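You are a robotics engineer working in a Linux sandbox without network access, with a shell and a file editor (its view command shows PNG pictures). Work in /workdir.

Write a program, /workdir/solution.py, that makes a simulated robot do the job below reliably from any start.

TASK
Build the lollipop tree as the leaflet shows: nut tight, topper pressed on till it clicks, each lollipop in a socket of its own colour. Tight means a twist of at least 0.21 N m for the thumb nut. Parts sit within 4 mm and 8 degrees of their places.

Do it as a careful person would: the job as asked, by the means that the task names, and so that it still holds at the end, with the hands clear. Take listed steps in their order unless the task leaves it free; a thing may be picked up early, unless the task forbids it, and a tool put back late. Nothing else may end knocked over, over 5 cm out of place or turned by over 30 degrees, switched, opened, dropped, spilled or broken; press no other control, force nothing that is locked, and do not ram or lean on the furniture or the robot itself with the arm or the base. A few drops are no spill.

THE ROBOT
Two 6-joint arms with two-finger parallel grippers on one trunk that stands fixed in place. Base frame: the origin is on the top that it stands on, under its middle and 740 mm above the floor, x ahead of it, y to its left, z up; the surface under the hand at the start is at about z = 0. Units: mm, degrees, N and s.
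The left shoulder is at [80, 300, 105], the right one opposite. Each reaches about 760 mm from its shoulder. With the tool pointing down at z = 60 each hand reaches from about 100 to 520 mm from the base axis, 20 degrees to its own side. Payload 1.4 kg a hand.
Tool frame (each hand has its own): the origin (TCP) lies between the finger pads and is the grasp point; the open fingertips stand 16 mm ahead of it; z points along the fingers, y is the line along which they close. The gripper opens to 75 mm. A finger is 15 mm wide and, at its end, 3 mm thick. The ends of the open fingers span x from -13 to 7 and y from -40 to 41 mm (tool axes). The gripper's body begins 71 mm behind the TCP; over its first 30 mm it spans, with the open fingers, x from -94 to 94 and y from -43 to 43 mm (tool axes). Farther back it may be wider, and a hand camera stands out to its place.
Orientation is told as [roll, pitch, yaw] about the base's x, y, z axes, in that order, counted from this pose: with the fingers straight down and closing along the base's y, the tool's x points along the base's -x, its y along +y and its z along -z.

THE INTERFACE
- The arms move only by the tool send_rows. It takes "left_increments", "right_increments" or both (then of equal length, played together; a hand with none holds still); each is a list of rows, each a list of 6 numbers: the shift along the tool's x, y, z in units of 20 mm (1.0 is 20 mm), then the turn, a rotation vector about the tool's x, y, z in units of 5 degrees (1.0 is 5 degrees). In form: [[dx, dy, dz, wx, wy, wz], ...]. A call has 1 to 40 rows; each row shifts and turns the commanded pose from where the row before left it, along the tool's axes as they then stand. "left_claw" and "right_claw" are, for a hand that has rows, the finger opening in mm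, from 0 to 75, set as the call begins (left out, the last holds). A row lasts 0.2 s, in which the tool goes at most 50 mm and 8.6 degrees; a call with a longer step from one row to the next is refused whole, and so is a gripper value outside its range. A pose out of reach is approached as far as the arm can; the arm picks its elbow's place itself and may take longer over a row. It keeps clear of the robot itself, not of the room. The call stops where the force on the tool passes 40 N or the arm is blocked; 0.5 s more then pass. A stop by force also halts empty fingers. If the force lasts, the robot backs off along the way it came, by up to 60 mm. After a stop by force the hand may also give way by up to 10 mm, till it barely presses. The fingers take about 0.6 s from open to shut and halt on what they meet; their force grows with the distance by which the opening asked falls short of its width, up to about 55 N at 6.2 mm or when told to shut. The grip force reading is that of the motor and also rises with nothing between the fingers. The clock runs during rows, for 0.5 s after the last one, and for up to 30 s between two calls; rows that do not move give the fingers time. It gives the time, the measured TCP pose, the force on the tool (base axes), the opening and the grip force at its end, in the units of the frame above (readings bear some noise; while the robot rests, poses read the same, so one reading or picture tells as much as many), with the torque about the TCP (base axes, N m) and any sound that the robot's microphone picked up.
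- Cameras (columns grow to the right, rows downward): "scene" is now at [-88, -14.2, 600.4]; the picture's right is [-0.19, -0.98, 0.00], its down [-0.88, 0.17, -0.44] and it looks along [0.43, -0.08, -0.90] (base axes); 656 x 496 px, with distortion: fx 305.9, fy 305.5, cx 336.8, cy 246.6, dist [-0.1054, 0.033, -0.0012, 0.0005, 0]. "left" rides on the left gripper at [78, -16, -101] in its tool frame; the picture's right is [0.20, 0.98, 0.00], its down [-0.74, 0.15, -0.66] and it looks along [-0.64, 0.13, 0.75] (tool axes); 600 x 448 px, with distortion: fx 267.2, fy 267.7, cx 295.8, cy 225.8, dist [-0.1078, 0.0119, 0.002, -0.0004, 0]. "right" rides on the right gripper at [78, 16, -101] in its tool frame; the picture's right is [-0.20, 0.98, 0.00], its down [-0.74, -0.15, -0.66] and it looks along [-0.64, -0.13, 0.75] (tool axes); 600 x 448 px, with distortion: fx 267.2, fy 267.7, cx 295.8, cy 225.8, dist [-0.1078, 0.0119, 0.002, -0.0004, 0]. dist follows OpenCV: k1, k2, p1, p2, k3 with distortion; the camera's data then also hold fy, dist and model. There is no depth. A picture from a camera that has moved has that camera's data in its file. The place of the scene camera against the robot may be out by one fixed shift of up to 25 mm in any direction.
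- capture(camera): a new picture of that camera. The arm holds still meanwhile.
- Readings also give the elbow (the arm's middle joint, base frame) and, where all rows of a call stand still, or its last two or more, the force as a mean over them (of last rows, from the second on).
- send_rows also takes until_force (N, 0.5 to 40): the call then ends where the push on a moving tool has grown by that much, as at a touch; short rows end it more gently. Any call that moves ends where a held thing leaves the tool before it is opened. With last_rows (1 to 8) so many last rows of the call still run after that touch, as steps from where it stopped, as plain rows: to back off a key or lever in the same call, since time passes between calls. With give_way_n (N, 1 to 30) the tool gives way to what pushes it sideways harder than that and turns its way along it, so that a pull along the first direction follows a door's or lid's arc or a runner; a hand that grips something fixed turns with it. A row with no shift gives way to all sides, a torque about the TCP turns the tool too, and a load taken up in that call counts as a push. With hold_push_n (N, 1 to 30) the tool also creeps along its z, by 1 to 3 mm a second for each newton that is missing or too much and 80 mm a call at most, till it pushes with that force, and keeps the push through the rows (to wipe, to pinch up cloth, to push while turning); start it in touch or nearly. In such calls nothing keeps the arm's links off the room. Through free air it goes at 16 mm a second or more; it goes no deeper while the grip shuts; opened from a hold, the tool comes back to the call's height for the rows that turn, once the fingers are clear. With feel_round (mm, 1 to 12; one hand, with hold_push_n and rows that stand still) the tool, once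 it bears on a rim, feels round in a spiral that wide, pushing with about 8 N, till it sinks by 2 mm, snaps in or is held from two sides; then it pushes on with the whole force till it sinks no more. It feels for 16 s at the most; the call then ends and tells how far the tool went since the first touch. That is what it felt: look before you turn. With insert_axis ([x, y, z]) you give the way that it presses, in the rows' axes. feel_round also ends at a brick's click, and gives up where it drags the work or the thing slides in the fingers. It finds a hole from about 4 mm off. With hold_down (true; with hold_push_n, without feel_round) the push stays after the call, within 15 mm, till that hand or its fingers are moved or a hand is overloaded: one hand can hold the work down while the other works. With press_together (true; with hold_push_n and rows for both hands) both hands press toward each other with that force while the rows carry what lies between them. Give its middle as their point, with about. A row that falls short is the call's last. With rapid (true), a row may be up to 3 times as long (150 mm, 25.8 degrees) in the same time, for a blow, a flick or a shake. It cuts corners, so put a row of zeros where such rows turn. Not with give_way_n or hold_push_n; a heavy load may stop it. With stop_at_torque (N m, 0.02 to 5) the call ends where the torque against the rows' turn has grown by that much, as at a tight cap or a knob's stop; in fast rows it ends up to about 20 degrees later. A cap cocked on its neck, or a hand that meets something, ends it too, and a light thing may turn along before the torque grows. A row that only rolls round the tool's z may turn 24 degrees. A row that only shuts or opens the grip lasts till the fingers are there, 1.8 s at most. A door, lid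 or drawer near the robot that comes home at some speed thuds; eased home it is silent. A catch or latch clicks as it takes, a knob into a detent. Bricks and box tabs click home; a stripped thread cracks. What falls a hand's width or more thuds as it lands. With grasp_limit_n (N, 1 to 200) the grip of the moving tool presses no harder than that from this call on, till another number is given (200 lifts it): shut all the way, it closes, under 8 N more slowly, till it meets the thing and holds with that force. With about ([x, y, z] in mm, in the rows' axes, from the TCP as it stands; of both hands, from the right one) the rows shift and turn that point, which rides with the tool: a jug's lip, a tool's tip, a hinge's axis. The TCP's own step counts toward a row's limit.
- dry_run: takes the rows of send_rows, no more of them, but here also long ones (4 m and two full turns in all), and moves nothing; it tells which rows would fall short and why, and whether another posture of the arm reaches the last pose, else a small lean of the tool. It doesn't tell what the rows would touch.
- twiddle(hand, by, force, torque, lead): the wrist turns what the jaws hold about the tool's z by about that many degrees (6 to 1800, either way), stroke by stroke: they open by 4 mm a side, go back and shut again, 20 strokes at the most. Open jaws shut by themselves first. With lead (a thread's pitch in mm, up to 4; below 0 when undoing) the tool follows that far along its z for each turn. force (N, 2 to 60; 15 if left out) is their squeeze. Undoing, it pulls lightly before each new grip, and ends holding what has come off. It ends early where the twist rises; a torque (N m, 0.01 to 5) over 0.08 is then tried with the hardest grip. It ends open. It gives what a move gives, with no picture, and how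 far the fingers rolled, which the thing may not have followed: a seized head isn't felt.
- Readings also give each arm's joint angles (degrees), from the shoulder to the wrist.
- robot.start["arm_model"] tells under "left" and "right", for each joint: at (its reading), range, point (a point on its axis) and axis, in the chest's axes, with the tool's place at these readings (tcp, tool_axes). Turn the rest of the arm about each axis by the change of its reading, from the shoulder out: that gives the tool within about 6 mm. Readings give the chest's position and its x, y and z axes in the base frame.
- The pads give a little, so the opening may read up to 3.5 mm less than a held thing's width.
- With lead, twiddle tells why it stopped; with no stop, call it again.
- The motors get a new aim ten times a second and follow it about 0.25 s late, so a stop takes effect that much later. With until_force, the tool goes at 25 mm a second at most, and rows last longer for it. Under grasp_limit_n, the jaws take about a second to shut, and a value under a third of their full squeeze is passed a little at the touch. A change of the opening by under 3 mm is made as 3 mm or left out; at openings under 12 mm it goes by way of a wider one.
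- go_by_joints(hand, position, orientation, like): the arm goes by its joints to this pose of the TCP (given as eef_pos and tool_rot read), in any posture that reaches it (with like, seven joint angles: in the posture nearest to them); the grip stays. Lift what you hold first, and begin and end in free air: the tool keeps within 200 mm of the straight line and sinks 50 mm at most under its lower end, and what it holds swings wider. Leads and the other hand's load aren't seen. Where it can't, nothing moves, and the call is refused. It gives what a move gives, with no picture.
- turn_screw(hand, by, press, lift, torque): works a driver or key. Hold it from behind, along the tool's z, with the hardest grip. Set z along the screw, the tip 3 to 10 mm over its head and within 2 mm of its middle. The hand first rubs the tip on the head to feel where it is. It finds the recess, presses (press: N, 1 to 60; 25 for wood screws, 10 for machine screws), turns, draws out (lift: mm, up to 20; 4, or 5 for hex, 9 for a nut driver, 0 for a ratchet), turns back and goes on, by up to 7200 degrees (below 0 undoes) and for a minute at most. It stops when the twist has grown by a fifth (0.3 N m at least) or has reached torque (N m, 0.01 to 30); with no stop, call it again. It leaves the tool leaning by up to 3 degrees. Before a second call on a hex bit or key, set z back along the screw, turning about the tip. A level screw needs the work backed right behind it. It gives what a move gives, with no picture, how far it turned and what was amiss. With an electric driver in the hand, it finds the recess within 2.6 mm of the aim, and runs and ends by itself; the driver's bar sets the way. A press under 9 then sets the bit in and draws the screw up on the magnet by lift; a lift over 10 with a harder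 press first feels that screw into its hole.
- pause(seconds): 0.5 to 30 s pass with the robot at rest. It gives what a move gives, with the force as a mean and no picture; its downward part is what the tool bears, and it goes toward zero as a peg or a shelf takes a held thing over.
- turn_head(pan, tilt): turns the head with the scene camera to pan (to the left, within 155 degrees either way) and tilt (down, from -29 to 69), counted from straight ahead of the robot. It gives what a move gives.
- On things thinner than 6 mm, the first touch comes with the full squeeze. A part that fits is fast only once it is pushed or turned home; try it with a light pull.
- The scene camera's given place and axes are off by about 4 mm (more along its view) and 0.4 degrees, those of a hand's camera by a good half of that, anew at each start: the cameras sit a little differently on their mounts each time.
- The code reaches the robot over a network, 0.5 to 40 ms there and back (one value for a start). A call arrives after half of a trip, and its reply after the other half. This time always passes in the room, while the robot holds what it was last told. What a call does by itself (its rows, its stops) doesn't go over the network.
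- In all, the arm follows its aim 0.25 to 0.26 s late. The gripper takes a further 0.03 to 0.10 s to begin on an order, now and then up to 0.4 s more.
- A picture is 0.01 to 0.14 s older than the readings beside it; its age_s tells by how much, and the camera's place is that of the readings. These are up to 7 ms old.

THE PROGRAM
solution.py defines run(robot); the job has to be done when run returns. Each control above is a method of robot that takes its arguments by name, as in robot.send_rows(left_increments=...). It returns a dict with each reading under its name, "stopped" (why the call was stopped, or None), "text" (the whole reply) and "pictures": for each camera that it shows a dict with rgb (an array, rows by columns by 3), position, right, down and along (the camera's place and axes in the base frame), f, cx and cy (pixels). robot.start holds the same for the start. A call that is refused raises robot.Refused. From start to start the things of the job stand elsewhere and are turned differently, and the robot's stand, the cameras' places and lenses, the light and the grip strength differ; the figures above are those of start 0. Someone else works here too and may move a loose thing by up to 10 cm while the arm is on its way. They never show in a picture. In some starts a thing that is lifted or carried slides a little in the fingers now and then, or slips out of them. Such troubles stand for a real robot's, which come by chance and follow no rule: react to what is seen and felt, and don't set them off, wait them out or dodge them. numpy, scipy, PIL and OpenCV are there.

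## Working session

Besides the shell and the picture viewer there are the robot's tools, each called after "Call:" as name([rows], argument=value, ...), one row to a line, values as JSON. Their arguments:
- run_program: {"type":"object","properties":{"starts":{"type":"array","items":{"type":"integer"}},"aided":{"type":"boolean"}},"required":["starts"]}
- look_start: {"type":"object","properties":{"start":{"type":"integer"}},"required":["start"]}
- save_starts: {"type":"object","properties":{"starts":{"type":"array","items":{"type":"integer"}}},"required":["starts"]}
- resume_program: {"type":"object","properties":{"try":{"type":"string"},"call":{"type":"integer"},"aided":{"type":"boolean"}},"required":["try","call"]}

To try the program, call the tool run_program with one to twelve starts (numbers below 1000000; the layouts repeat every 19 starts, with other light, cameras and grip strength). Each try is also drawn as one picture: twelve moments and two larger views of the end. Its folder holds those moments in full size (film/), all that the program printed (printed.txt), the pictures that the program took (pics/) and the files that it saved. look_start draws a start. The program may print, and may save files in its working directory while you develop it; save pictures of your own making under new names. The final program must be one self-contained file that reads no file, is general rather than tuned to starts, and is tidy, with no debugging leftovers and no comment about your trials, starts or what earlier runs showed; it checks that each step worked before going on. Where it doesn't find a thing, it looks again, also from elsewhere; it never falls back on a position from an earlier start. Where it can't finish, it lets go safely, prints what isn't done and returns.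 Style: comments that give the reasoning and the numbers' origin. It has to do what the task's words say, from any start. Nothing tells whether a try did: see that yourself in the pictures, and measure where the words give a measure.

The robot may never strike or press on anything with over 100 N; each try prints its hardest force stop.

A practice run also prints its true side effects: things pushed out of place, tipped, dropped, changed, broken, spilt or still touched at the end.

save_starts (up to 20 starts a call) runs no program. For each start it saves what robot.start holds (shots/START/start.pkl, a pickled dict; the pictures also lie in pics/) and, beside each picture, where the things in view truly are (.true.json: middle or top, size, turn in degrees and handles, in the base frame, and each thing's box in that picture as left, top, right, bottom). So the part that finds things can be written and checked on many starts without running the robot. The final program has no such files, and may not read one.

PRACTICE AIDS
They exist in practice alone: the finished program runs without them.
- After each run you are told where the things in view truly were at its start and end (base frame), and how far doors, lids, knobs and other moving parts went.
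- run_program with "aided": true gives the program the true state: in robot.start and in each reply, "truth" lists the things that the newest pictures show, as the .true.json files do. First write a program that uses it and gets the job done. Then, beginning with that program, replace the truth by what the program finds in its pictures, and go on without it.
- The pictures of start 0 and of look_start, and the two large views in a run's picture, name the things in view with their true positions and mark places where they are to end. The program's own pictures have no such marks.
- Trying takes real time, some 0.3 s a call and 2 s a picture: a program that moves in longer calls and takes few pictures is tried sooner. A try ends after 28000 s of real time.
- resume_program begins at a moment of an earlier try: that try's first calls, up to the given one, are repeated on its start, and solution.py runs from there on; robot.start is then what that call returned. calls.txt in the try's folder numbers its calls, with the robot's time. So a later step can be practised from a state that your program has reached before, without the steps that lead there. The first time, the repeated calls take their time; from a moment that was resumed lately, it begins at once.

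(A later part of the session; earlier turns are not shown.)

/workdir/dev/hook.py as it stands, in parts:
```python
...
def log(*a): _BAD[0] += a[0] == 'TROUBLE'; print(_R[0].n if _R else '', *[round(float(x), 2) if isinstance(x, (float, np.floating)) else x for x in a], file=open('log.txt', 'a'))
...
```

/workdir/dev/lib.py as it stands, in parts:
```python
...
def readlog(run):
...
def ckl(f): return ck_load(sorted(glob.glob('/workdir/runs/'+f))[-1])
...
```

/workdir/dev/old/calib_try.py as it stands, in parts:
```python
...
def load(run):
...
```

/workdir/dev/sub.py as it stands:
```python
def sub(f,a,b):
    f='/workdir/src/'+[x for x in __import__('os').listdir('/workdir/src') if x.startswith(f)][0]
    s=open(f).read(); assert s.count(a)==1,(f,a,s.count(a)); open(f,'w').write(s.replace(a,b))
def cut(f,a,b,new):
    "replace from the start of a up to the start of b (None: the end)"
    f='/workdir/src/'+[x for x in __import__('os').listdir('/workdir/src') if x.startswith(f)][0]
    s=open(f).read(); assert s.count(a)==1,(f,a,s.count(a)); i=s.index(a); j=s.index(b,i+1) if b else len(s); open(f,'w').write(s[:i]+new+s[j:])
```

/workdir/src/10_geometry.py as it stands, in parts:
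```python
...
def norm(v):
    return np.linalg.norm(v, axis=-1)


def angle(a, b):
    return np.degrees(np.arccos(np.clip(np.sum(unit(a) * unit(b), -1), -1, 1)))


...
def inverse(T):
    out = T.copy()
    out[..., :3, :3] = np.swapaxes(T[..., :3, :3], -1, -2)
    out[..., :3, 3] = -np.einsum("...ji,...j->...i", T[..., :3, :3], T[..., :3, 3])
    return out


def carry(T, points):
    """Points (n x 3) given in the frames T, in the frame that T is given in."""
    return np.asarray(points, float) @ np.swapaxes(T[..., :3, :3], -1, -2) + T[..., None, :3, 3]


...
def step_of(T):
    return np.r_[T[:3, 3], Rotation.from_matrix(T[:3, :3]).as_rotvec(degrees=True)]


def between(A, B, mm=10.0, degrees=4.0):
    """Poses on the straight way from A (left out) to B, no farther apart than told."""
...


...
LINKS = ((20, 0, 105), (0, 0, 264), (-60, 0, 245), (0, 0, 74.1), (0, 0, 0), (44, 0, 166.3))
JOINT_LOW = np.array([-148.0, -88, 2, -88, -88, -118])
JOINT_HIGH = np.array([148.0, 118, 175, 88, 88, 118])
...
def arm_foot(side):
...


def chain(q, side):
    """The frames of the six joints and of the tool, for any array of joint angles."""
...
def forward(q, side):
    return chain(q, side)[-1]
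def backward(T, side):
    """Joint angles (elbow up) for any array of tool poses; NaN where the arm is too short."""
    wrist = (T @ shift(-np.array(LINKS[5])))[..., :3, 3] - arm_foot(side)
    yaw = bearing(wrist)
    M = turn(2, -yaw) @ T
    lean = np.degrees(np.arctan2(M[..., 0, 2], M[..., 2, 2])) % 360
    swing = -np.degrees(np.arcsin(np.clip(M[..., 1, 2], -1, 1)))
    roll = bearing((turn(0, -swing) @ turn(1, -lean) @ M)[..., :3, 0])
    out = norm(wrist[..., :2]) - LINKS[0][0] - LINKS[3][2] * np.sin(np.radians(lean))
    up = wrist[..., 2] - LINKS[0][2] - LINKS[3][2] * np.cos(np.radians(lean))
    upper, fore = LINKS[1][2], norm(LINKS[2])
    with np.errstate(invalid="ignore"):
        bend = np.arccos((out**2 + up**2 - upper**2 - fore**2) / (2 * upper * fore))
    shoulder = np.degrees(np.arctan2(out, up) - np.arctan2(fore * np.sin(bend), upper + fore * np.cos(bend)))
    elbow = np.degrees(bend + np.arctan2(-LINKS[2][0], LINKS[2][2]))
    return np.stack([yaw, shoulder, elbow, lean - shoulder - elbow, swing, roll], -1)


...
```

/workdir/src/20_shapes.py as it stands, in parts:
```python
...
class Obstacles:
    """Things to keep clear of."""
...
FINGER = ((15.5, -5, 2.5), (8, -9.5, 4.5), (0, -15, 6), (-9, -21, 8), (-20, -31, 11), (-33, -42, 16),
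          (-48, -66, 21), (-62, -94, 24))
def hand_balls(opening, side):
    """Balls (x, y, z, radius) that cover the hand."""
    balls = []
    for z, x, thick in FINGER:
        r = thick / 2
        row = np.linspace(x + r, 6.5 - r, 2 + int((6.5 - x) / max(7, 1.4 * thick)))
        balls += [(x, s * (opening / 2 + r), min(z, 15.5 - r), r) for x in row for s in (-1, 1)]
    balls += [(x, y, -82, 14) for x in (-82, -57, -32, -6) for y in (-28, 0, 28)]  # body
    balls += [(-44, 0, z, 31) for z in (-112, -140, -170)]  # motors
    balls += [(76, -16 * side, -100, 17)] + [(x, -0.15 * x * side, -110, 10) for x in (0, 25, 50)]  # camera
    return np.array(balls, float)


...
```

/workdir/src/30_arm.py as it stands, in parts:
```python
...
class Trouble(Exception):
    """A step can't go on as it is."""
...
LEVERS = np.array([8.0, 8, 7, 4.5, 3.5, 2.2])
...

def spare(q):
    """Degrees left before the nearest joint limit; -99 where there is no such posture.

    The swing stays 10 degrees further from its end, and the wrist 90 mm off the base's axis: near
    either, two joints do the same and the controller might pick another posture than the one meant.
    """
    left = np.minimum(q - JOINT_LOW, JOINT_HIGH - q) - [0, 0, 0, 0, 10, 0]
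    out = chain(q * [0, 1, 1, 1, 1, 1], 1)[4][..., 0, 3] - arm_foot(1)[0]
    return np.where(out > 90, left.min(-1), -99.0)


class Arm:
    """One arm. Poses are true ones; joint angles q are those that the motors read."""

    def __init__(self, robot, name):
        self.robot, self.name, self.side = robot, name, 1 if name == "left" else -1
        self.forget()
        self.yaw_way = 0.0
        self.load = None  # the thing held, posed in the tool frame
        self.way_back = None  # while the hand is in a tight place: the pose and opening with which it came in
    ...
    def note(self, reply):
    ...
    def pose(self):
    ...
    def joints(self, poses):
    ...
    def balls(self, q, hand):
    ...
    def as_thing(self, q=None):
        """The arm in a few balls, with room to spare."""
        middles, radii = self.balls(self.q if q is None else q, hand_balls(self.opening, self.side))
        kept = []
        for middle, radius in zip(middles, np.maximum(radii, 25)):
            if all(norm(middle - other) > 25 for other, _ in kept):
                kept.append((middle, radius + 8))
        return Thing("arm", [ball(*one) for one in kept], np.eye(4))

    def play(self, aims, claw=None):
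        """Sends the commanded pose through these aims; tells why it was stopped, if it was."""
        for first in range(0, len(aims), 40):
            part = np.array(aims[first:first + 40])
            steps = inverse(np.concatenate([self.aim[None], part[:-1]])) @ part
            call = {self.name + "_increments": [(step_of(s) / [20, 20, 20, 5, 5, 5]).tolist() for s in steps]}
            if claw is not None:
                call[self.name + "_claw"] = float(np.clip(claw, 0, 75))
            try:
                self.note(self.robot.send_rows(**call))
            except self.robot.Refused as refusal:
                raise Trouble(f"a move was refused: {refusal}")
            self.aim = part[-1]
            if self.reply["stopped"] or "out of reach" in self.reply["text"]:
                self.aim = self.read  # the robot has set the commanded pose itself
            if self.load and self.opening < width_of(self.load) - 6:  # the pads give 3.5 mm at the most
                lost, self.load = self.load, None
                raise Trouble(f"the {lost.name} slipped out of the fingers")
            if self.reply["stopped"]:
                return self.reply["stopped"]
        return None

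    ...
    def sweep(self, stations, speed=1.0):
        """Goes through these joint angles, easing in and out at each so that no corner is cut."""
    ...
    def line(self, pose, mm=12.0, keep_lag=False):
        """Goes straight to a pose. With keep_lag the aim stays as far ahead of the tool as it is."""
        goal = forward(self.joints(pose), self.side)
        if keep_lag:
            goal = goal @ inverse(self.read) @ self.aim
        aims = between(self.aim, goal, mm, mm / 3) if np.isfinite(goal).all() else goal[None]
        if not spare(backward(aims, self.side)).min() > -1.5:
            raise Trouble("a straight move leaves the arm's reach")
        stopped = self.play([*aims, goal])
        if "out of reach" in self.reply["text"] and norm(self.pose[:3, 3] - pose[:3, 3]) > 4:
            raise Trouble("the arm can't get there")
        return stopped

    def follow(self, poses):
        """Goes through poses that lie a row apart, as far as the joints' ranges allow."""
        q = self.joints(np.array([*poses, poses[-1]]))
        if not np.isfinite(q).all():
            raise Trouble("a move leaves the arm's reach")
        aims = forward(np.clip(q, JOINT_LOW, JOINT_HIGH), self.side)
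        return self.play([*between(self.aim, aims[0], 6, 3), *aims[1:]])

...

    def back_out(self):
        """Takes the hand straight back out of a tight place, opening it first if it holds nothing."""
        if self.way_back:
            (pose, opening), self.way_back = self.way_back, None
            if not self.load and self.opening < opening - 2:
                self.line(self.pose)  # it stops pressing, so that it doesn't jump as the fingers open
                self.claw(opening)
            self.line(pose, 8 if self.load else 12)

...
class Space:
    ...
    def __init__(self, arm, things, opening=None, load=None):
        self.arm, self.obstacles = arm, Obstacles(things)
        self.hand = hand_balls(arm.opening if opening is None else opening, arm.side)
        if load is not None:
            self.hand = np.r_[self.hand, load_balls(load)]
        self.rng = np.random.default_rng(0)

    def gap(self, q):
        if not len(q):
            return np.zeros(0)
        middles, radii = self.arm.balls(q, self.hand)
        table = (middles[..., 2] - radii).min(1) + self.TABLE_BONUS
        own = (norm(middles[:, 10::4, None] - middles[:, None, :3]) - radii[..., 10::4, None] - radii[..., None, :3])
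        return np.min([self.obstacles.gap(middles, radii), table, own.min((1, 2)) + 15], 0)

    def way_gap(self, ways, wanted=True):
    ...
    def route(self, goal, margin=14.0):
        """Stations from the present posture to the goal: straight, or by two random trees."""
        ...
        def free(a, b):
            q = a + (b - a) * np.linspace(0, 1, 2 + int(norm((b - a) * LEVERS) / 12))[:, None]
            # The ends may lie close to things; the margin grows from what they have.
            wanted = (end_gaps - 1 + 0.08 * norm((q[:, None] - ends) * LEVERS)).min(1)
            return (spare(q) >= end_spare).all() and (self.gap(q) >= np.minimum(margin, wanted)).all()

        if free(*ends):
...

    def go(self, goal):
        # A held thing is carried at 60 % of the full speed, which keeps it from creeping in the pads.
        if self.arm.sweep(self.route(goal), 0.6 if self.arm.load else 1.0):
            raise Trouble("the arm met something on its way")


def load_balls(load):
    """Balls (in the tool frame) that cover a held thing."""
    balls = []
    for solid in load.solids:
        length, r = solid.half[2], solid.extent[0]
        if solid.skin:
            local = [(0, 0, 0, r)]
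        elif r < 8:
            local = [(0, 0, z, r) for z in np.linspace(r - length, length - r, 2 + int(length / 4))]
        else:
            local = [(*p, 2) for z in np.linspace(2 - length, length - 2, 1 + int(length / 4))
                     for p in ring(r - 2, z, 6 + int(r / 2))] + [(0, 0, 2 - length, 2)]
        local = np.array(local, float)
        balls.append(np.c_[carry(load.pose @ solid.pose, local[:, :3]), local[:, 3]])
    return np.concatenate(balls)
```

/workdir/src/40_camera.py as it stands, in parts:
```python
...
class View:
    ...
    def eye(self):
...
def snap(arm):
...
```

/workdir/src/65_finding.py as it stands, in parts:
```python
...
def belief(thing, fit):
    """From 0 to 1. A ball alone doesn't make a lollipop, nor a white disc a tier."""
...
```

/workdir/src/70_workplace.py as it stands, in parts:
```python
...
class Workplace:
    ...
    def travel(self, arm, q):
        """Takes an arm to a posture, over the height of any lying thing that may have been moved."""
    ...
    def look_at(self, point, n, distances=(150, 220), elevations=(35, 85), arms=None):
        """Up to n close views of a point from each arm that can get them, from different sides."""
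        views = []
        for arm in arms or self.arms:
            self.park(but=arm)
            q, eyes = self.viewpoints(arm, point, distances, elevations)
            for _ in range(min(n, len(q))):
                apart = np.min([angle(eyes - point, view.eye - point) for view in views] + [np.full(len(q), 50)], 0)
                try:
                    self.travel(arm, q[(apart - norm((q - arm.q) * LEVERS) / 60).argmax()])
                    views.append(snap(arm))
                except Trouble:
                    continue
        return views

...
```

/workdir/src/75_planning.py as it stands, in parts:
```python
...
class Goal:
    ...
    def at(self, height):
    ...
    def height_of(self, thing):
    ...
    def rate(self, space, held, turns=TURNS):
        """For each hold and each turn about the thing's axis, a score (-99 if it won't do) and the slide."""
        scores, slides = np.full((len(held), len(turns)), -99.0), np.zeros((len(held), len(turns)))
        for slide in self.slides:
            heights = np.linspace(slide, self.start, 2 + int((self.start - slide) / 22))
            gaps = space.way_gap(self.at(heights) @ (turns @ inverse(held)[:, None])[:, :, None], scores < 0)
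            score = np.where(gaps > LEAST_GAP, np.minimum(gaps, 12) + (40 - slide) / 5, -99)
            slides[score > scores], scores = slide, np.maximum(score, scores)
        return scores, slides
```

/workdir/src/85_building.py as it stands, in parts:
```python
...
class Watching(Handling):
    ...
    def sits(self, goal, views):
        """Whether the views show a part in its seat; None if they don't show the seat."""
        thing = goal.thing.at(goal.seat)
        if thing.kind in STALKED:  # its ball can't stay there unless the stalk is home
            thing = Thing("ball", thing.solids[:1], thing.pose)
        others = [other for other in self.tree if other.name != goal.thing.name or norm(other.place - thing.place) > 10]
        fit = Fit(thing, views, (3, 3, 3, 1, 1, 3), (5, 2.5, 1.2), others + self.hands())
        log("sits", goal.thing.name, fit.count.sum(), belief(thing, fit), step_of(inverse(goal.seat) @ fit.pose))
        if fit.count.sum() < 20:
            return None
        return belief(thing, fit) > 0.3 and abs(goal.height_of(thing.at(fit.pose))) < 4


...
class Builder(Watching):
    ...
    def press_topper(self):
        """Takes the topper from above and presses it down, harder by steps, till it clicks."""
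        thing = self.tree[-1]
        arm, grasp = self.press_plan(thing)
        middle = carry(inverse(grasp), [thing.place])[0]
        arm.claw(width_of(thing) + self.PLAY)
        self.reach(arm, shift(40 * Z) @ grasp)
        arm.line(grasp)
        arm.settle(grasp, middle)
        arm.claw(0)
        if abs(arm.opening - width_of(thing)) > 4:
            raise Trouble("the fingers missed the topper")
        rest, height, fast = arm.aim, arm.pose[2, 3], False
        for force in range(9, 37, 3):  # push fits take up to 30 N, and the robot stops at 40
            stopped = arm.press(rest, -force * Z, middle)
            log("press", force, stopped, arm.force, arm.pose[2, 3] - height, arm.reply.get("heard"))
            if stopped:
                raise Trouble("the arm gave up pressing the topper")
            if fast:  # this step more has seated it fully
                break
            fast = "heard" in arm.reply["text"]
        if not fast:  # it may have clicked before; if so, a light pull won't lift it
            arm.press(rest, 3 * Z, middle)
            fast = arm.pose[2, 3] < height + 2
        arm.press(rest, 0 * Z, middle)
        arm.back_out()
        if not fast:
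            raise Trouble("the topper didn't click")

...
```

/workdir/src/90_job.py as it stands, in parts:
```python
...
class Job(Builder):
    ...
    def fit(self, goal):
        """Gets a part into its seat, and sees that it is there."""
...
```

```bash
cd /workdir; cat dev/hook.py dev/lib.py dev/full.py dev/sub.py dev/calls.py dev/build.sh dev/mock.py; ls runs; df -h /workdir | tail -1
```

```text
# ---- dev only ----
import pickle as _pk, time as _tm, os as _os, traceback as _tb
np.set_printoptions(linewidth=200, suppress=True, precision=1)
_CAP, _BAD = [6000, 9], [0]
class Spy:
    def __init__(s, robot):
        s._r = robot; s.start = robot.start; s.Refused = robot.Refused; s.n = 0; s.log = [('start', {}, s._lite(robot.start))]; s.truth = {}; s.t0=_tm.time(); s._see(robot.start)
    def _see(s, r):
        if r.get('truth'): s.truth = r['truth']
    def _lite(s, r):
        r = dict(r)
        if r.get('pictures'): r['pictures'] = {k: {a: b for a, b in p.items() if a != 'rgb'} for k, p in r['pictures'].items()}
        return r
    def __getattr__(s, name):
        if name.startswith('_'): raise AttributeError(name)
        def call(**kw):
            if _tm.time() - s.t0 > _CAP[0] or _BAD[0] > _CAP[1]: raise KeyboardInterrupt('dev cap')
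            r = getattr(s._r, name)(**kw); s.n += 1; s.log.append((name, kw, s._lite(r))); s._see(r)
            return r
        return call
    def dump(s): _pk.dump(s.log, open('log.pkl', 'wb'))
class _P(_pk.Pickler):
    def persistent_id(s, o):
        if isinstance(o, Spy): return 'robot'
        if isinstance(o, type) and globals().get(o.__name__) is o and o.__name__ not in ('Rotation',): return o.__name__
def ck_load(f, robot=None):
    class U(_pk.Unpickler):
        def persistent_load(s, n): return robot if n == 'robot' else globals()[n]
    import gzip
    return U(open(f, 'rb')).load()
def ck(w, name):
    r = w.head.robot; w.dev = None; f = f'ck_{r.n}_{name}.pkl'; cal = getattr(w, 'calibration', None)
    if cal: del w.calibration
    _P(open(f, 'wb')).dump(w)
    log(f, 'clock', round(max(a.reply['clock'] for a in w.arms)), 'real', round(_tm.time() - r.t0))
def _resume(robot):
    if robot.start.get('clock', 0) == 0 and 'left_eef_pos' in robot.start and not _os.path.exists('/workdir/dev/resume.txt'): return None
    f = open('/workdir/dev/resume.txt').read().strip(); w = ck_load('/workdir/runs/' + f, robot); robot.n = int(f.split('ck_')[1].split('_')[0]); return w
def run(robot):
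    robot = Spy(robot); _R.append(robot)
    try: experiment(robot, _resume(robot))
    except KeyboardInterrupt: print('dev cap')
    except Exception: print(_tb.format_exc()[-500:])
    finally: robot.dump()
_R = []
def log(*a): _BAD[0] += a[0] == 'TROUBLE'; print(_R[0].n if _R else '', *[round(float(x), 2) if isinstance(x, (float, np.floating)) else x for x in a], file=open('log.txt', 'a'))
def tru(robot, name, near):
    c = [t for t in robot.truth if t['name'] == name]
    t = min(c, key=lambda t: norm(np.array(t['centre']) - near)) if c else None
    return t and (np.array(t['centre']), t.get('yaw'), t.get('tilt'))
def extra(arm): return [l for l in arm.reply['text'].split('\n') if l and not l.startswith(('left_', 'right_', 'clock', 'chest', 'head')) and 'allow a turn' not in l]
def dump(w, name, *a):
    w.dev = a; r = w.head.robot; cal = w.__dict__.pop('calibration', None); _P(open(f'ck_{r.n}_{name}.pkl', 'wb')).dump(w)
import glob,pickle,time,sys,os
for _f in sorted(glob.glob('/workdir/src/*.py')): exec(compile(open(_f).read(),_f,'exec'))
np.set_printoptions(linewidth=200,suppress=True,precision=2)
def readlog(run):
    run=run if '/' in run else '/workdir/runs/'+run
    L=pickle.load(open(run+'/log.pkl','rb')); files=sorted(glob.glob(run+'/pics/*.png'),key=lambda f:int(os.path.basename(f).split('_')[0]))
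    for c in L[0][2]['pictures']: L[0][2]['pictures'][c]['file']=f'{run}/pics/000_{c}.png'
    files=[f for f in files if not os.path.basename(f).startswith('000')]
    for n,kw,r in L[1:]:
        for c in (r.get('pictures') or {}):
            f=files.pop(0); assert f.endswith(c+'.png'),(f,c); r['pictures'][c]['file']=f
    return L
def pic(p): return dict(p,rgb=cv2.imread(p['file'])[...,::-1].copy())
class _R: pass
def survey(run,cal=True):
    L=readlog(run); R=_R(); R.start=L[0][2]; arms=[Arm(R,n) for n in('left','right')]; V=[];S=[];head=Head(R);truth={}
    for n,kw,r in L[1:]:
        if n=='capture':
            c=kw['camera']
            if c=='scene': S.append(View(pic(r['pictures'][c]),head))
            else: V.append(View(pic(r['pictures'][c]),arms[c=='right']))
        else:
            for a in arms: a.note(r)
        for t in r.get('truth') or []: truth[(t['name'],)+tuple(t['centre'])]=t
    return arms,head,V,S,list(truth.values())
def centre(t): return t.place+t.axis*{'lollipop':32.4,'short sleeve':11,'long sleeve':22.5,'large tier':15,'small tier':15}.get(t.kind,0)
def versus(things,T):
    E=[]
    for t in things:
        c=[np.array(u['centre'])-centre(t) for u in T if u['name']==t.name]
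        if c and min(norm(np.array(c)))<25: E.append(np.r_[centre(t),-min(c,key=norm)])
    return np.array(E)
def rigid(E):
    A=np.c_[np.r_[np.c_[np.ones(len(E)),np.zeros(len(E)),-E[:,1],E[:,0]],np.c_[np.zeros(len(E)),np.ones(len(E)),E[:,0],E[:,1]]]]; b=np.r_[E[:,3],E[:,4]]; w=np.ones(len(b))
    for _ in range(5): s=np.linalg.lstsq(A*w[:,None],b*w,rcond=None)[0]; w=1/np.sqrt(1+(A@s-b)**2)
    return s*[1,1,57.3,1000],np.median(abs(A@s-b))
def make(kind,colour,pose,h):
    t={'lollipop':lambda:lollipop(colour),'topper':topper,'nut':nut,'base':base,'leaflet':leaflet,'rack':lambda:rack(192 if h>85 else 144)}.get(kind,lambda:(tier if 'tier' in kind else sleeve)(kind))()
    return t.at(pose)
def save(rows,f='/tmp/a.png'):
    rows=[np.hstack([np.pad(i,((0,max(j.shape[0] for j in r)-i.shape[0]),(0,0),(0,0))) for i in r]) for r in rows if len(r)]; w=max(r.shape[1] for r in rows)
    cv2.imwrite(f,np.vstack([np.pad(r,((0,0),(0,w-r.shape[1]),(0,0))) for r in rows])[...,::-1])
def tile(L,n,f='/tmp/a.png'): save([L[i:i+n] for i in range(0,len(L),n)],f)
def ortho(V,z,x0,x1,y0,y1,s,fn=None):
    xs=np.arange(x1,x0,-1/s); ys=np.arange(y1,y0,-1/s)
    P=np.stack(np.broadcast_arrays(xs[:,None],ys[None,:],float(z)),-1); L=[]
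    for v in V:
        uv=v.pixels(P); im=sample(fn(v) if fn else v.rgb,uv).astype(np.float32); im[sample(v.free,uv,False)==0]=np.nan; L.append(im)
    import warnings; warnings.simplefilter('ignore')
    return np.nan_to_num(np.nanmedian(L,0))
def label(im,t,p=(4,14)): im=np.ascontiguousarray(im); cv2.putText(im,str(t),p,0,.45,(0,255,255)); return im
def show(t,v,size=300,half=None,reach=1.5,others=(),text='',at=None):
    a,b=t.bounds(); c=(a+b)/2 if at is None else at; half=half or norm(b-a)/2; u=v.pixels(c); s=size/2/(half*v.scale(c)*1.1)
    im=cv2.warpAffine(v.rgb,np.array([[s,0,size/2-s*u[0]],[0,s,size/2-s*u[1]]]),(size,size),flags=cv2.INTER_CUBIC)
    if reach:
        e=Edges(t,v,reach,others)
        for p,q,w in zip(v.pixels(carry(t.pose,e.points)),e.pixels,e.strength):
            cv2.circle(im,tuple(((p-u)*s+size/2).round().astype(int).tolist()),1,(0,255,255) if w>.3 else (0,0,255),-1)
            if w>.3: cv2.circle(im,tuple(((q-u)*s+size/2).round().astype(int).tolist()),0,(255,255,255),-1); cv2.line(im,tuple(((p-u)*s+size/2).round().astype(int).tolist()),tuple(((q-u)*s+size/2).round().astype(int).tolist()),(0,255,0))
    return label(im,text)
def state(k):
    arms,head,V,S,T=survey(f'006_start{k}'); C=Calibration.__new__(Calibration); C.arms,C.head,C.views=arms,head,V+S
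    C.x,th=pickle.load(open(f'/tmp/st{k}.pkl','rb')); C.apply()
    return arms,V,S,T,[make(*t) for t in th],C
exec(open('/workdir/dev/hook.py').read().split('def _resume')[0])
np.set_printoptions(linewidth=200,suppress=True,precision=2)
def ckl(f): return ck_load(sorted(glob.glob('/workdir/runs/'+f))[-1])
def plane(v,o,a,b,ra,rb,s,grid=10):
    A=np.arange(ra[0],ra[1],1/s); B=np.arange(rb[1],rb[0],-1/s); im=sample(v.rgb,v.pixels(o+A[None,:,None]*a+B[:,None,None]*b)).copy()
    for g in range(int(np.ceil(rb[0]/grid))*grid,int(rb[1]),grid):
        r=int((rb[1]-g)*s); im[min(r,len(im)-1),::6]=(0,255,255); cv2.putText(im,str(g),(0,r),0,.35,(0,255,0))
    for g in range(int(np.ceil(ra[0]/grid))*grid,int(ra[1]),grid): im[::6,int((g-ra[0])*s)]=(0,255,255)
    return im
def replay(run,w,a=1,b=None,L=None):
    """views (by call) of a run under w's calibration; leaves the arms as at call b"""
    L=L or readlog(run); V={}
    for i,(n,kw,r) in list(enumerate(L))[:b]:
        if n=='capture':
            c=kw['camera']
            if i>=a: V[i]=View(pic(r['pictures'][c]),w.head if c=='scene' else w.arms[c=='right'])
        elif n=='send_rows': w.arms['right_increments' in kw].note(r)
    return V
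SURVEYS={**{k:f'030_start{k}' for k in range(1,11)},**{k:f'023_start{k}' for k in (0,12,13,14,15,16,17,18)}}
def surveyed(k):
    run=SURVEYS[k]; f=sorted(glob.glob(f'/workdir/runs/{run}/ck_*_survey.pkl'))[0]; w=ck_load(f)
    return w,list(replay(run,w,1,int(f.split('ck_')[1].split('_')[0])+1).values())
def draw(im,t,x1,y1,s,col=(0,255,255)):
    for so in t.solids:
        P=carry(t.pose,so.corners if so.corners is not None else ring(so.skin,0)+so.pose[:3,3]); P=np.c_[(y1-P[:,1])*s,(x1-P[:,0])*s]
        cv2.polylines(im,[cv2.convexHull(P.round().astype(np.int32))],True,col,1)
def experiment(robot, w):
    import resource
    main(robot); log('end', round(_tm.time() - robot.t0), 'cpu', round(_tm.process_time()), 'rss', resource.getrusage(0).ru_maxrss // 1000)
def sub(f,a,b):
    f='/workdir/src/'+[x for x in __import__('os').listdir('/workdir/src') if x.startswith(f)][0]
    s=open(f).read(); assert s.count(a)==1,(f,a,s.count(a)); open(f,'w').write(s.replace(a,b))
def cut(f,a,b,new):
    "replace from the start of a up to the start of b (None: the end)"
    f='/workdir/src/'+[x for x in __import__('os').listdir('/workdir/src') if x.startswith(f)][0]
    s=open(f).read(); assert s.count(a)==1,(f,a,s.count(a)); i=s.index(a); j=s.index(b,i+1) if b else len(s); open(f,'w').write(s[:i]+new+s[j:])
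import pickle,sys,numpy as np
np.set_printoptions(linewidth=200,suppress=True,precision=1)
L=pickle.load(open(f'/workdir/runs/{sys.argv[1]}/log.pkl','rb')); a,b=int(sys.argv[2]),int(sys.argv[3])
for i,(n,kw,r) in list(enumerate(L))[a:b]:
    if n!='send_rows': print(i,n,{k:v for k,v in kw.items()}); continue
    h='left' if 'left_increments' in kw else 'right'; o={k:v for k,v in kw.items() if 'incr' not in k}
    extra=[l for l in r['text'].split('\n') if not l.startswith(('left_','right_','clock','chest','head'))]
    print(i,h[0],len(kw[h+'_increments']),o,r['clock'],np.array(r[h+'_eef_pos']),np.array(r[h+'_wrist_force']),r[h+'_opening'],r['stopped'],' '.join(extra)[:int(sys.argv[4]) if len(sys.argv)>4 else 200])
#!/bin/bash
# build.sh [dev files...]
cd /workdir; cat src/*.py > solution.py; for f in "$@"; do cat dev/$f >> solution.py; done; python -c "import ast;ast.parse(open('solution.py').read())" && wc -l solution.py
import pickle,sys,time
class Mock:
    """kinematic stand-in that shows the start's pictures"""
    class Refused(Exception): pass
    def __init__(s,n,G):
        s.G=G; s.start=pickle.load(open(f'/workdir/shots/{n}/start.pkl','rb')); s.r=dict(s.start); s.T={h:G['read_pose'](s.start,h) for h in('left','right')}; s.r['clock']=0
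        s.M={h:G['inverse'](s.T[h])@G['frame'](s.start['pictures'][h]['position'],s.start['pictures'][h]['along'],s.start['pictures'][h]['right']) for h in s.T}
    def send_rows(s,**k):
        G=s.G; np=G['np']
        for h in s.T:
            rows=k.get(h+'_increments',[]); assert len(rows)<=40
            for r in rows:
                r=np.array(r)*[20,20,20,5,5,5]; assert G['norm'](r[:3])<50 and G['norm'](r[3:])<8.6,r
                s.T[h]=s.T[h]@G['pose_of'](r); s.r['clock']+=.2
                assert G['spare'](G['backward'](s.T[h],1 if h=='left' else -1))>-2
            s.r[h+'_eef_pos']=s.T[h][:3,3].copy(); s.r[h+'_tool_rot']=G['Rotation'].from_matrix((s.T[h]@G['TOOL_DOWN'])[:3,:3]).as_euler('xyz',degrees=True)
            if h+'_claw' in k: s.r[h+'_opening']=k[h+'_claw']
        s.r['clock']+=.5; s.r['stopped']=None; s.r['text']=''
        return dict(s.r)
    def turn_head(s,**k): return dict(s.r)
    def capture(s,camera):
        p=dict(s.start['pictures'][camera])
        if camera in s.T:
            C=s.T[camera]@s.M[camera]; p.update(position=C[:3,3],right=C[:3,0],down=C[:3,1],along=C[:3,2])
        return {'pictures':{camera:p}}
if __name__=='__main__':
    import os; G={}; exec(open('/workdir/solution.py').read(),G); G['calibrate']=lambda *a:0; os.chdir('/tmp')
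    for n in sys.argv[1:]: G['run'](Mock(int(n),G))
002_start0
003_start0
003_start19
004_start3
005_start3
006_start0
006_start1
006_start10
006_start11
006_start2
006_start3
006_start4
006_start5
006_start6
006_start7
006_start8
006_start9
007_start0
007_start1
008_start1
009_start1
010_start0
011_start1
012_start1
013_start1
014_start1
015_start1
016_start1
017_start1
018_start1
019_start1
020_start1
021_start1
022_start0
022_start2
023_start0
023_start12
023_start13
023_start14
023_start15
023_start16
023_start17
023_start18
024_start0
025_start0
026_start0
027_start0
028_start0
029_start0
030_start1
030_start10
030_start2
030_start3
030_start4
030_start5
030_start6
030_start7
030_start8
030_start9
/dev/vda        252G  5.1G   77G   7% /
```

```bash
cd /workdir; python - <<'E'
import pickle,glob,collections,re
c=collections.Counter()
for f in sorted(glob.glob('runs/030_*/log.pkl')):
    for i,(n,kw,r) in enumerate(pickle.load(open(f,'rb'))):
        if n=='send_rows' and ('out of reach' in r['text'] or r['stopped']):
            ex=[l for l in r['text'].split('\n') if not l.startswith(('left_','right_','clock','chest','head'))]
            print(f[9:16],i,len(kw.get('left_increments') or kw.get('right_increments')),r['stopped'],'|',' '.join(ex)[:330])
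E
```

```text
start1/ 185 30 stopped in row 9 (right hand): the held thing left the tool; the commanded pose is now the measured one | right joints allow a turn about the tool's z of: [60.0, -190.0] stopped in row 9 (right hand): the held thing left the tool; the commanded pose is now the measured one
start10 79 40 stopped in row 27 (left hand): the held thing left the tool; the commanded pose is now the measured one | left joints allow a turn about the tool's z of: [230.0, -20.0] heard: thud stopped in row 27 (left hand): the held thing left the tool; the commanded pose is now the measured one
start2/ 664 31 None | left hand out of reach, approached as far as the arm can: row 30 (row 30: the arm would meet the robot's body; short by 5.0 mm and 1.0 degrees) left joints allow a turn about the tool's z of: [70.0, 0.0]
start3/ 761 20 None | right hand out of reach, approached as far as the arm can: row 12 (row 12: the arm would meet the other arm; short by 22.0 mm and 7.0 degrees) right joints allow a turn about the tool's z of: [180.0, 0.0]
start3/ 764 4 None | left hand out of reach, approached as far as the arm can: row 1 (row 1: the arm would meet the other arm; short by 3.0 mm and 0.0 degrees) left joints allow a turn about the tool's z of: [0.0, -80.0]
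start3/ 828 19 None | right hand out of reach, approached as far as the arm can: row 7 (row 7: the arm would meet the other arm; short by 21.0 mm and 7.0 degrees) right joints allow a turn about the tool's z of: [0.0, 0.0]
start3/ 861 40 None | right hand out of reach, approached as far as the arm can: row 14 (row 14: the arm would meet the other arm; short by 12.0 mm and 7.0 degrees) right joints allow a turn about the tool's z of: [20.0, 0.0]
start3/ 899 40 None | right hand out of reach, approached as far as the arm can: row 11 (row 11: the arm would meet the robot's body; short by 2.0 mm and 4.0 degrees) right joints allow a turn about the tool's z of: [110.0, 0.0]
start4/ 775 5 stopped in row 2 (right hand): the force on the tool passed its limit at 42 N (the readings are from after the stop); the commanded pose is now the measured one | right joints allow a turn about the tool's z of: [70.0, -170.0] stops so far: 1, the hardest at 42 N stopped in row 2 (right hand): the force on the tool passed its limit at 42 N (the readings are from after the stop); the commanded pose is now the measured one
start4/ 788 8 stopped in row 4 (right hand): the held thing left the tool; the commanded pose is now the measured one | right joints allow a turn about the tool's z of: [250.0, 0.0] stops so far: 1, the hardest at 42 N stopped in row 4 (right hand): the held thing left the tool; the commanded pose is now the measured one
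start5/ 301 35 stopped in row 7 (right hand): the held thing left the tool; the commanded pose is now the measured one | right joints allow a turn about the tool's z of: [240.0, -10.0] stopped in row 7 (right hand): the held thing left the tool; the commanded pose is now the measured one
start6/ 526 33 None | left hand out of reach, approached as far as the arm can: row 16 (row 16: the arm would meet the robot's body; short by 4.0 mm and 6.0 degrees) left joints allow a turn about the tool's z of: [0.0, -130.0]
start6/ 712 3 None | left hand out of reach, approached as far as the arm can: row 1 (row 1: the arm would meet the other arm; short by 4.0 mm and 1.0 degrees) left joints allow a turn about the tool's z of: [0.0, -20.0]
start6/ 1060 24 stopped in row 22 (right hand): the arm was blocked (hand on the other arm); the commanded pose is now the measured one | left joints allow a turn about the tool's z of: [130.0, -100.0] stops so far: 1 stopped in row 22 (right hand): the arm was blocked (hand on the other arm); the commanded pose is now the measured one
start7/ 629 40 stopped in row 23 (right hand): the held thing left the tool; the commanded pose is now the measured one | right joints allow a turn about the tool's z of: [90.0, -140.0] heard: thud stopped in row 23 (right hand): the held thing left the tool; the commanded pose is now the measured one
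start7/ 1028 40 stopped in row 15 (left hand): the held thing left the tool; the commanded pose is now the measured one | left joints allow a turn about the tool's z of: [50.0, -190.0] heard: thud stopped in row 15 (left hand): the held thing left the tool; the commanded pose is now the measured one
```

```bash
cd /workdir; python - <<'E'
exec(open('/workdir/dev/sub.py').read())
sub('10','JOINT_LOW = np.array([-148.0, -88, 2, -88, -88, -118])','JOINT_LOW = np.array([-148.0, -88, 14, -88, -88, -118])  # with the elbow at 14 the arm is straight')
sub('10','''    """Joint angles (elbow up) for any array of tool poses; NaN where the arm is too short."""''','''    """Joint angles (elbow up) for any array of tool poses; where the arm is too short, it is stretched toward them."""''')
sub('10','''    with np.errstate(invalid="ignore"):
        bend = np.arccos((out**2 + up**2 - upper**2 - fore**2) / (2 * upper * fore))
''','''    bend = np.arccos(np.clip((out**2 + up**2 - upper**2 - fore**2) / (2 * upper * fore), -1, 1))
''')
sub('20','''    balls += [(x, y, -82, 14) for x in (-82, -57, -32, -6) for y in (-28, 0, 28)]  # body
''','''    balls += [(x, y, -82, 14) for x in np.linspace(-82, -6, 6) for y in (-29, 29)]  # the body's sides
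    balls += [(x, 0, -82, 14) for x in (-57, -32, -6)]
    balls += [(-87, y, z, 10) for y in np.linspace(-34, 34, 6) for z in (-68, -83)]  # its back
''')
cut('30','def spare(q):','class Arm:','''def spare(q, caution=1.0):
    """Degrees left before the nearest joint limit; -99 where there is no such posture.

    The elbow and the swing stay further from their ends, and the wrist 90 mm off the base's axis:
    near those, two joints do the same, and the controller might pick another posture than the one meant.
    """
    left = np.minimum(q - JOINT_LOW, JOINT_HIGH - q) - caution * np.array([0, 0, 12, 0, 10, 0])
    out = chain(q * [0, 1, 1, 1, 1, 1], 1)[4][..., 0, 3] - arm_foot(1)[0]
    return np.where(out > 90, left.min(-1), -99.0)


BARRED = "the controller keeps the arm from going there"


''')
sub('30','''                kept.append((middle, radius + 8))''','''                kept.append((middle, radius + 22))  # the controller halts an arm that far from the other''')
sub('30','''            self.aim = part[-1]
            if self.reply["stopped"] or "out of reach" in self.reply["text"]:
                self.aim = self.read  # the robot has set the commanded pose itself
''','''            stopped = self.reply["stopped"] or (BARRED if "out of reach" in self.reply["text"] else None)
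            self.aim = self.read if stopped else part[-1]  # after a stop the robot sets the commanded pose itself
''')
sub('30','''            if self.reply["stopped"]:
                return self.reply["stopped"]
        return None''','''            if stopped:
                return stopped
        return None''')
cut('30','''        goal = forward(self.joints(pose), self.side)
        if keep_lag:''','    def back_out','''        q = self.joints(pose)
        goal = forward(q, self.side) @ (inverse(self.read) @ self.aim if keep_lag else np.eye(4))
        aims = between(self.aim, goal, mm, mm / 3)
        if spare(np.r_[[q], backward(aims, self.side)], 0.2).min() < -1.5:
            raise Trouble("a straight move leaves the arm's reach")
        stopped = self.play([*aims, goal])
        if stopped is BARRED and norm(self.pose[:3, 3] - pose[:3, 3]) > 4:
            raise Trouble(BARRED)
        return None if stopped is BARRED else stopped

    def follow(self, poses):
        """Goes through poses that lie a row apart, as far as the joints' ranges allow."""
        aims = forward(np.clip(self.joints(np.array([*poses, poses[-1]])), JOINT_LOW + [0, 0, 2, 0, 0, 0], JOINT_HIGH), self.side)
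        return self.play([pose for a, b in zip([self.aim, *aims], aims) for pose in between(a, b, 12, 8)])

    @property
    def bearing(self):
        """Whether the hand presses on something. In free air the joints' friction reads as 6 N at the most."""
        return norm(self.force) > 8

    def settle(self, pose, point=(0, 0, 0), within=0.6):
        """Takes up the joints' lag, till this point of the tool reads as where the pose puts it.

        That lag then stays in the commanded pose, so that moves from here start without it.
        Tells whether the hand got there without meeting something.
        """
        for tries_left in range(4, -1, -1):
            off = norm(carry(pose, [point]) - carry(self.pose, [point]))[0]
            there = off < within and norm(step_of(inverse(pose) @ self.pose)[3:]) < 1
            if there or not tries_left or self.bearing or self.line(pose, 4, True):
                break
        self.aim = self.read
        return off < 2.5

''')
E
grep -n "aim = self.read" src/30_arm.py
```

```text
42:        self.aim = self.read
112:            self.aim = self.read if stopped else part[-1]  # after a stop the robot sets the commanded pose itself
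138:            self.aim = self.read
174:        self.aim = self.read
```

```bash
cd /workdir; python - <<'E'
exec(open('/workdir/dev/sub.py').read())
sub('30','''        aims = forward(np.clip(self.joints(np.array([*poses, poses[-1]])), JOINT_LOW + [0, 0, 2, 0, 0, 0], JOINT_HIGH), self.side)
        return self.play([pose for a, b in zip([self.aim, *aims], aims) for pose in between(a, b, 12, 8)])
''','''        aims = forward(np.clip(self.joints(np.array([*poses, poses[-1]])), JOINT_LOW, JOINT_HIGH), self.side)
        return self.play([*between(self.aim, aims[0], 6, 3), *aims[1:]])
''')
sub('30','''    def bearing(self):
        """Whether''','''    def presses(self):
        """Whether''')
sub('30','''not tries_left or self.bearing or self.line(pose, 4, True):
                break
        self.aim = self.read
        return off < 2.5
''','''not tries_left or self.presses or self.line(pose, 4, True):
                break
        if off > 2.5 and self.presses:
            return False
        self.aim = self.read
        return True
''')
sub('10','''np.array([-148.0, -88, 14, -88, -88, -118])  # with the elbow at 14 the arm is straight''','''np.array([-148.0, -88, 15, -88, -88, -118])  # with the elbow at 14 the arm is straight''')
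sub('30','''spare(np.r_[[q], backward(aims, self.side)], 0.2).min() < -1.5:''','''spare(np.concatenate([[q], backward(aims, self.side)]), 0.1).min() < -2:''')
sub('30','[0, 0, 12, 0, 10, 0]','[0, 0, 11, 0, 10, 0]')
E
python - <<'E'
exec(open('/workdir/dev/lib.py').read())
print(np.degrees(np.arctan2(60,245)))
print(spare(np.array([0,40,13.76,20,0,0.]),0.1), spare(np.array([0,40,14.5,20,0,0.]),0.1))
# own gaps at the controller's stops
for run,i,h in (('030_start2',664,0),('030_start3',899,1),('030_start6',526,0),('030_start3',761,1),('030_start3',828,1),('030_start3',861,1),('030_start6',712,0)):
    L=readlog(run); w=ckl(run+'/ck_*_survey.pkl')
    for n,kw,r in L[1:i+1]:
        if n=='send_rows': w.arms['right_increments' in kw].note(r)
    arm=w.arms[h]; hb=hand_balls(arm.opening,arm.side); m,r=arm.balls(arm.q[None],hb); m=m[0]; r=r[0] if r.ndim>1 else r
    big=np.flatnonzero(r>=10); big=big[big>=10]
    own=(norm(m[big,None]-m[None,:3])-r[big,None]-r[None,:3])
    print(run,i,arm.q.round(),'own',own.min().round(1),np.unravel_index(own.argmin(),own.shape),'trunk',Obstacles([t for t in w.room if t.kind=='trunk']).gap(m[None],r),'other',Obstacles([w.arms[1-h].as_thing()]).gap(m[None],r), len(hb), len(big))
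E
```

```text
13.76078511179124
-2.3400000000000003 -1.6
030_start2 664 [-118.  -38.  130.   78.  -36.   -2.] own 19.6 (np.int64(46), np.int64(0)) trunk [25.] other [25.] 96 50
030_start3 899 [ 47. -29. 134.  71.  -2.   3.] own 29.9 (np.int64(46), np.int64(0)) trunk [18.96] other [25.] 96 50
030_start6 526 [ 86. -26. 132.  73. -13.  -3.] own 27.5 (np.int64(46), np.int64(0)) trunk [25.] other [25.] 96 50
030_start3 761 [ 17. -37. 127.  25. -15. -56.] own 186.5 (np.int64(45), np.int64(0)) trunk [25.] other [11.47] 96 50
030_start3 828 [  5. -19. 109.  58. -43. -59.] own 160.6 (np.int64(46), np.int64(0)) trunk [25.] other [20.95] 96 50
030_start3 861 [ 49. -39. 111.  59.  27. -51.] own 131.6 (np.int64(46), np.int64(0)) trunk [25.] other [25.] 96 50
030_start6 712 [-38. -43. 130.  75. -49. -90.] own 118.6 (np.int64(25), np.int64(0)) trunk [24.53] other [3.35] 96 50
```

```bash
cd /workdir; python - <<'E'
exec(open('/workdir/dev/sub.py').read())
sub('30','''        own = (norm(middles[:, 10::4, None] - middles[:, None, :3]) - radii[..., 10::4, None] - radii[..., None, :3])
        return np.min([self.obstacles.gap(middles, radii), table, own.min((1, 2)) + 15], 0)
''','''        # The controller keeps the camera well off the own upper arm, and lets the fingers come nearer.
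        own = norm(middles[:, 10::4, None] - middles[:, None, :3]) - radii[..., 10::4, None] - radii[..., None, :3]
        own = np.minimum(own.min((1, 2)) + 15, own[:, 0].min(1) - 26)
        return np.min([self.obstacles.gap(middles, radii), table, own], 0)
''')
sub('20','''    balls = []
    for z, x, thick in FINGER:''','''    balls = [(76, -16 * side, -100, 17)] + [(x, -0.15 * x * side, -110, 10) for x in (0, 25, 50)]  # camera, bracket
    for z, x, thick in FINGER:''')
sub('20','''    balls += [(76, -16 * side, -100, 17)] + [(x, -0.15 * x * side, -110, 10) for x in (0, 25, 50)]  # camera
''','')
sub('20','"""Balls (x, y, z, radius) that cover the hand."""','"""Balls (x, y, z, radius) that cover the hand, the camera first."""')
sub('30','''        self.rng = np.random.default_rng(0)

    def gap(self, q):''','''        self.rng, self.barred = np.random.default_rng(0), []

    def gap(self, q):''')
sub('30','''            return (spare(q) >= end_spare).all() and (self.gap(q) >= np.minimum(margin, wanted)).all()
''','''            for place in self.barred:
                if norm((q - place) * LEVERS).min() < min(160, 0.8 * norm((ends - place) * LEVERS).min()):
                    return False
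            return (spare(q) >= end_spare).all() and (self.gap(q) >= np.minimum(margin, wanted)).all()
''')
cut('30','    def go(self, goal):','def load_balls','''    def go(self, goal):
        """Takes the arm to a posture. Where the controller bars the way, it goes back and round that place."""
        start, speed = self.arm.q, 0.6 if self.arm.load else 1.0  # the slower pace keeps a load from creeping
        for _ in range(3):
            stopped = self.arm.sweep(self.route(goal), speed)
            if stopped is not BARRED or norm((self.arm.q - goal) * LEVERS) < 40:
                break
            place = self.arm.q
            self.arm.sweep(self.route(start), speed)
            self.barred.append(place)
        if stopped:
            raise Trouble(stopped if stopped is BARRED else "the arm met something on its way")


''')
sub('70','''        if not np.isfinite(q).all():
            raise''','''        if spare(q, 0.1) < -2:
            raise''')
sub('70','''                apart = np.min([angle(eyes - point, view.eye - point) for view in views] + [np.full(len(q), 50)], 0)
                try:
                    self.travel(arm, q[(apart - norm((q - arm.q) * LEVERS) / 60).argmax()])
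                    views.append(snap(arm))
                except Trouble:
                    continue
''','''                apart = np.min([angle(eyes - point, eye - point) for eye in tried] + [np.full(len(q), 50)], 0)
                best = (apart - norm((q - arm.q) * LEVERS) / 60).argmax()
                tried.append(eyes[best])
                try:
                    self.travel(arm, q[best])
                    views.append(snap(arm))
                except Trouble:
                    continue
''')
sub('70','''        views = []
        for arm in arms or self.arms:''','''        views, tried = [], []
        for arm in arms or self.arms:''')
sub('75','''            heights = np.linspace(slide, self.start, 2 + int((self.start - slide) / 22))
''','''            heights = np.linspace(slide, self.start + 8, 2 + int((self.start + 8 - slide) / 22))
''')
sub('85','''        return belief(thing, fit) > 0.3 and abs(goal.height_of(thing.at(fit.pose))) < 4''','''        return bool(belief(thing, fit) > 0.3 and abs(goal.height_of(thing.at(fit.pose))) < 4)''')
E
grep -h " sits " runs/030_*/log.txt | awk '{print $0}' | python -c "
import sys,re
for l in sys.stdin:
    m=re.match(r'(\d+) sits (.*?) (\d+) ([\d.]+) \[(.*)\]',l); n,b=int(m[3]),float(m[4]); v=[float(x) for x in m[5].split()]
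    if n<20 or b<0.45 or abs(v[2])>2.5: print(l.strip())
"; grep -h " sits " runs/030_*/log.txt | wc -l
```

```text
150 sits long sleeve 37 0.65 [-0.8 -0.9 -2.8 -0.   0.  -0.1]
159 sits long sleeve 41 0.95 [ 2.1 -0.  -4.9  0.1  0.4  0.9]
221 sits nut 58 0.66 [ 0.1 -0.7 -3.3 -0.3 -0.1  0.3]
958 sits red lollipop 138 0.43 [-0.5 -3.9 -1.  -0.  -0.   0.1]
1402 sits orange lollipop 109 0.44 [-4.1 -1.   0.9  0.   0.  -0. ]
147 sits long sleeve 41 0.71 [ 2.2  0.1 -4.8 -0.5 -0.1  0.7]
1194 sits yellow lollipop 141 0.01 [-0.4  0.1 -0.1  0.  -0.   0. ]
166 sits long sleeve 37 0.57 [ 1.   1.  -5.1  0.2 -0.4  0.3]
230 sits nut 60 0.72 [ 0.1  1.1 -4.2  0.3 -0.1 -0.3]
684 sits yellow lollipop 99 0.43 [ 0.7  3.6 -1.5  0.   0.   0. ]
159Traceback (most recent call last):
  File "<string>", line 4, in <module>
    m=re.match(r'(\d+) sits (.*?) (\d+) ([\d.]+) \[(.*)\]',l); n,b=int(m[3]),float(m[4]); v=[float(x) for x in m[5].split()]
                                                                       ~^^^
TypeError: 'NoneType' object is not subscriptable
```

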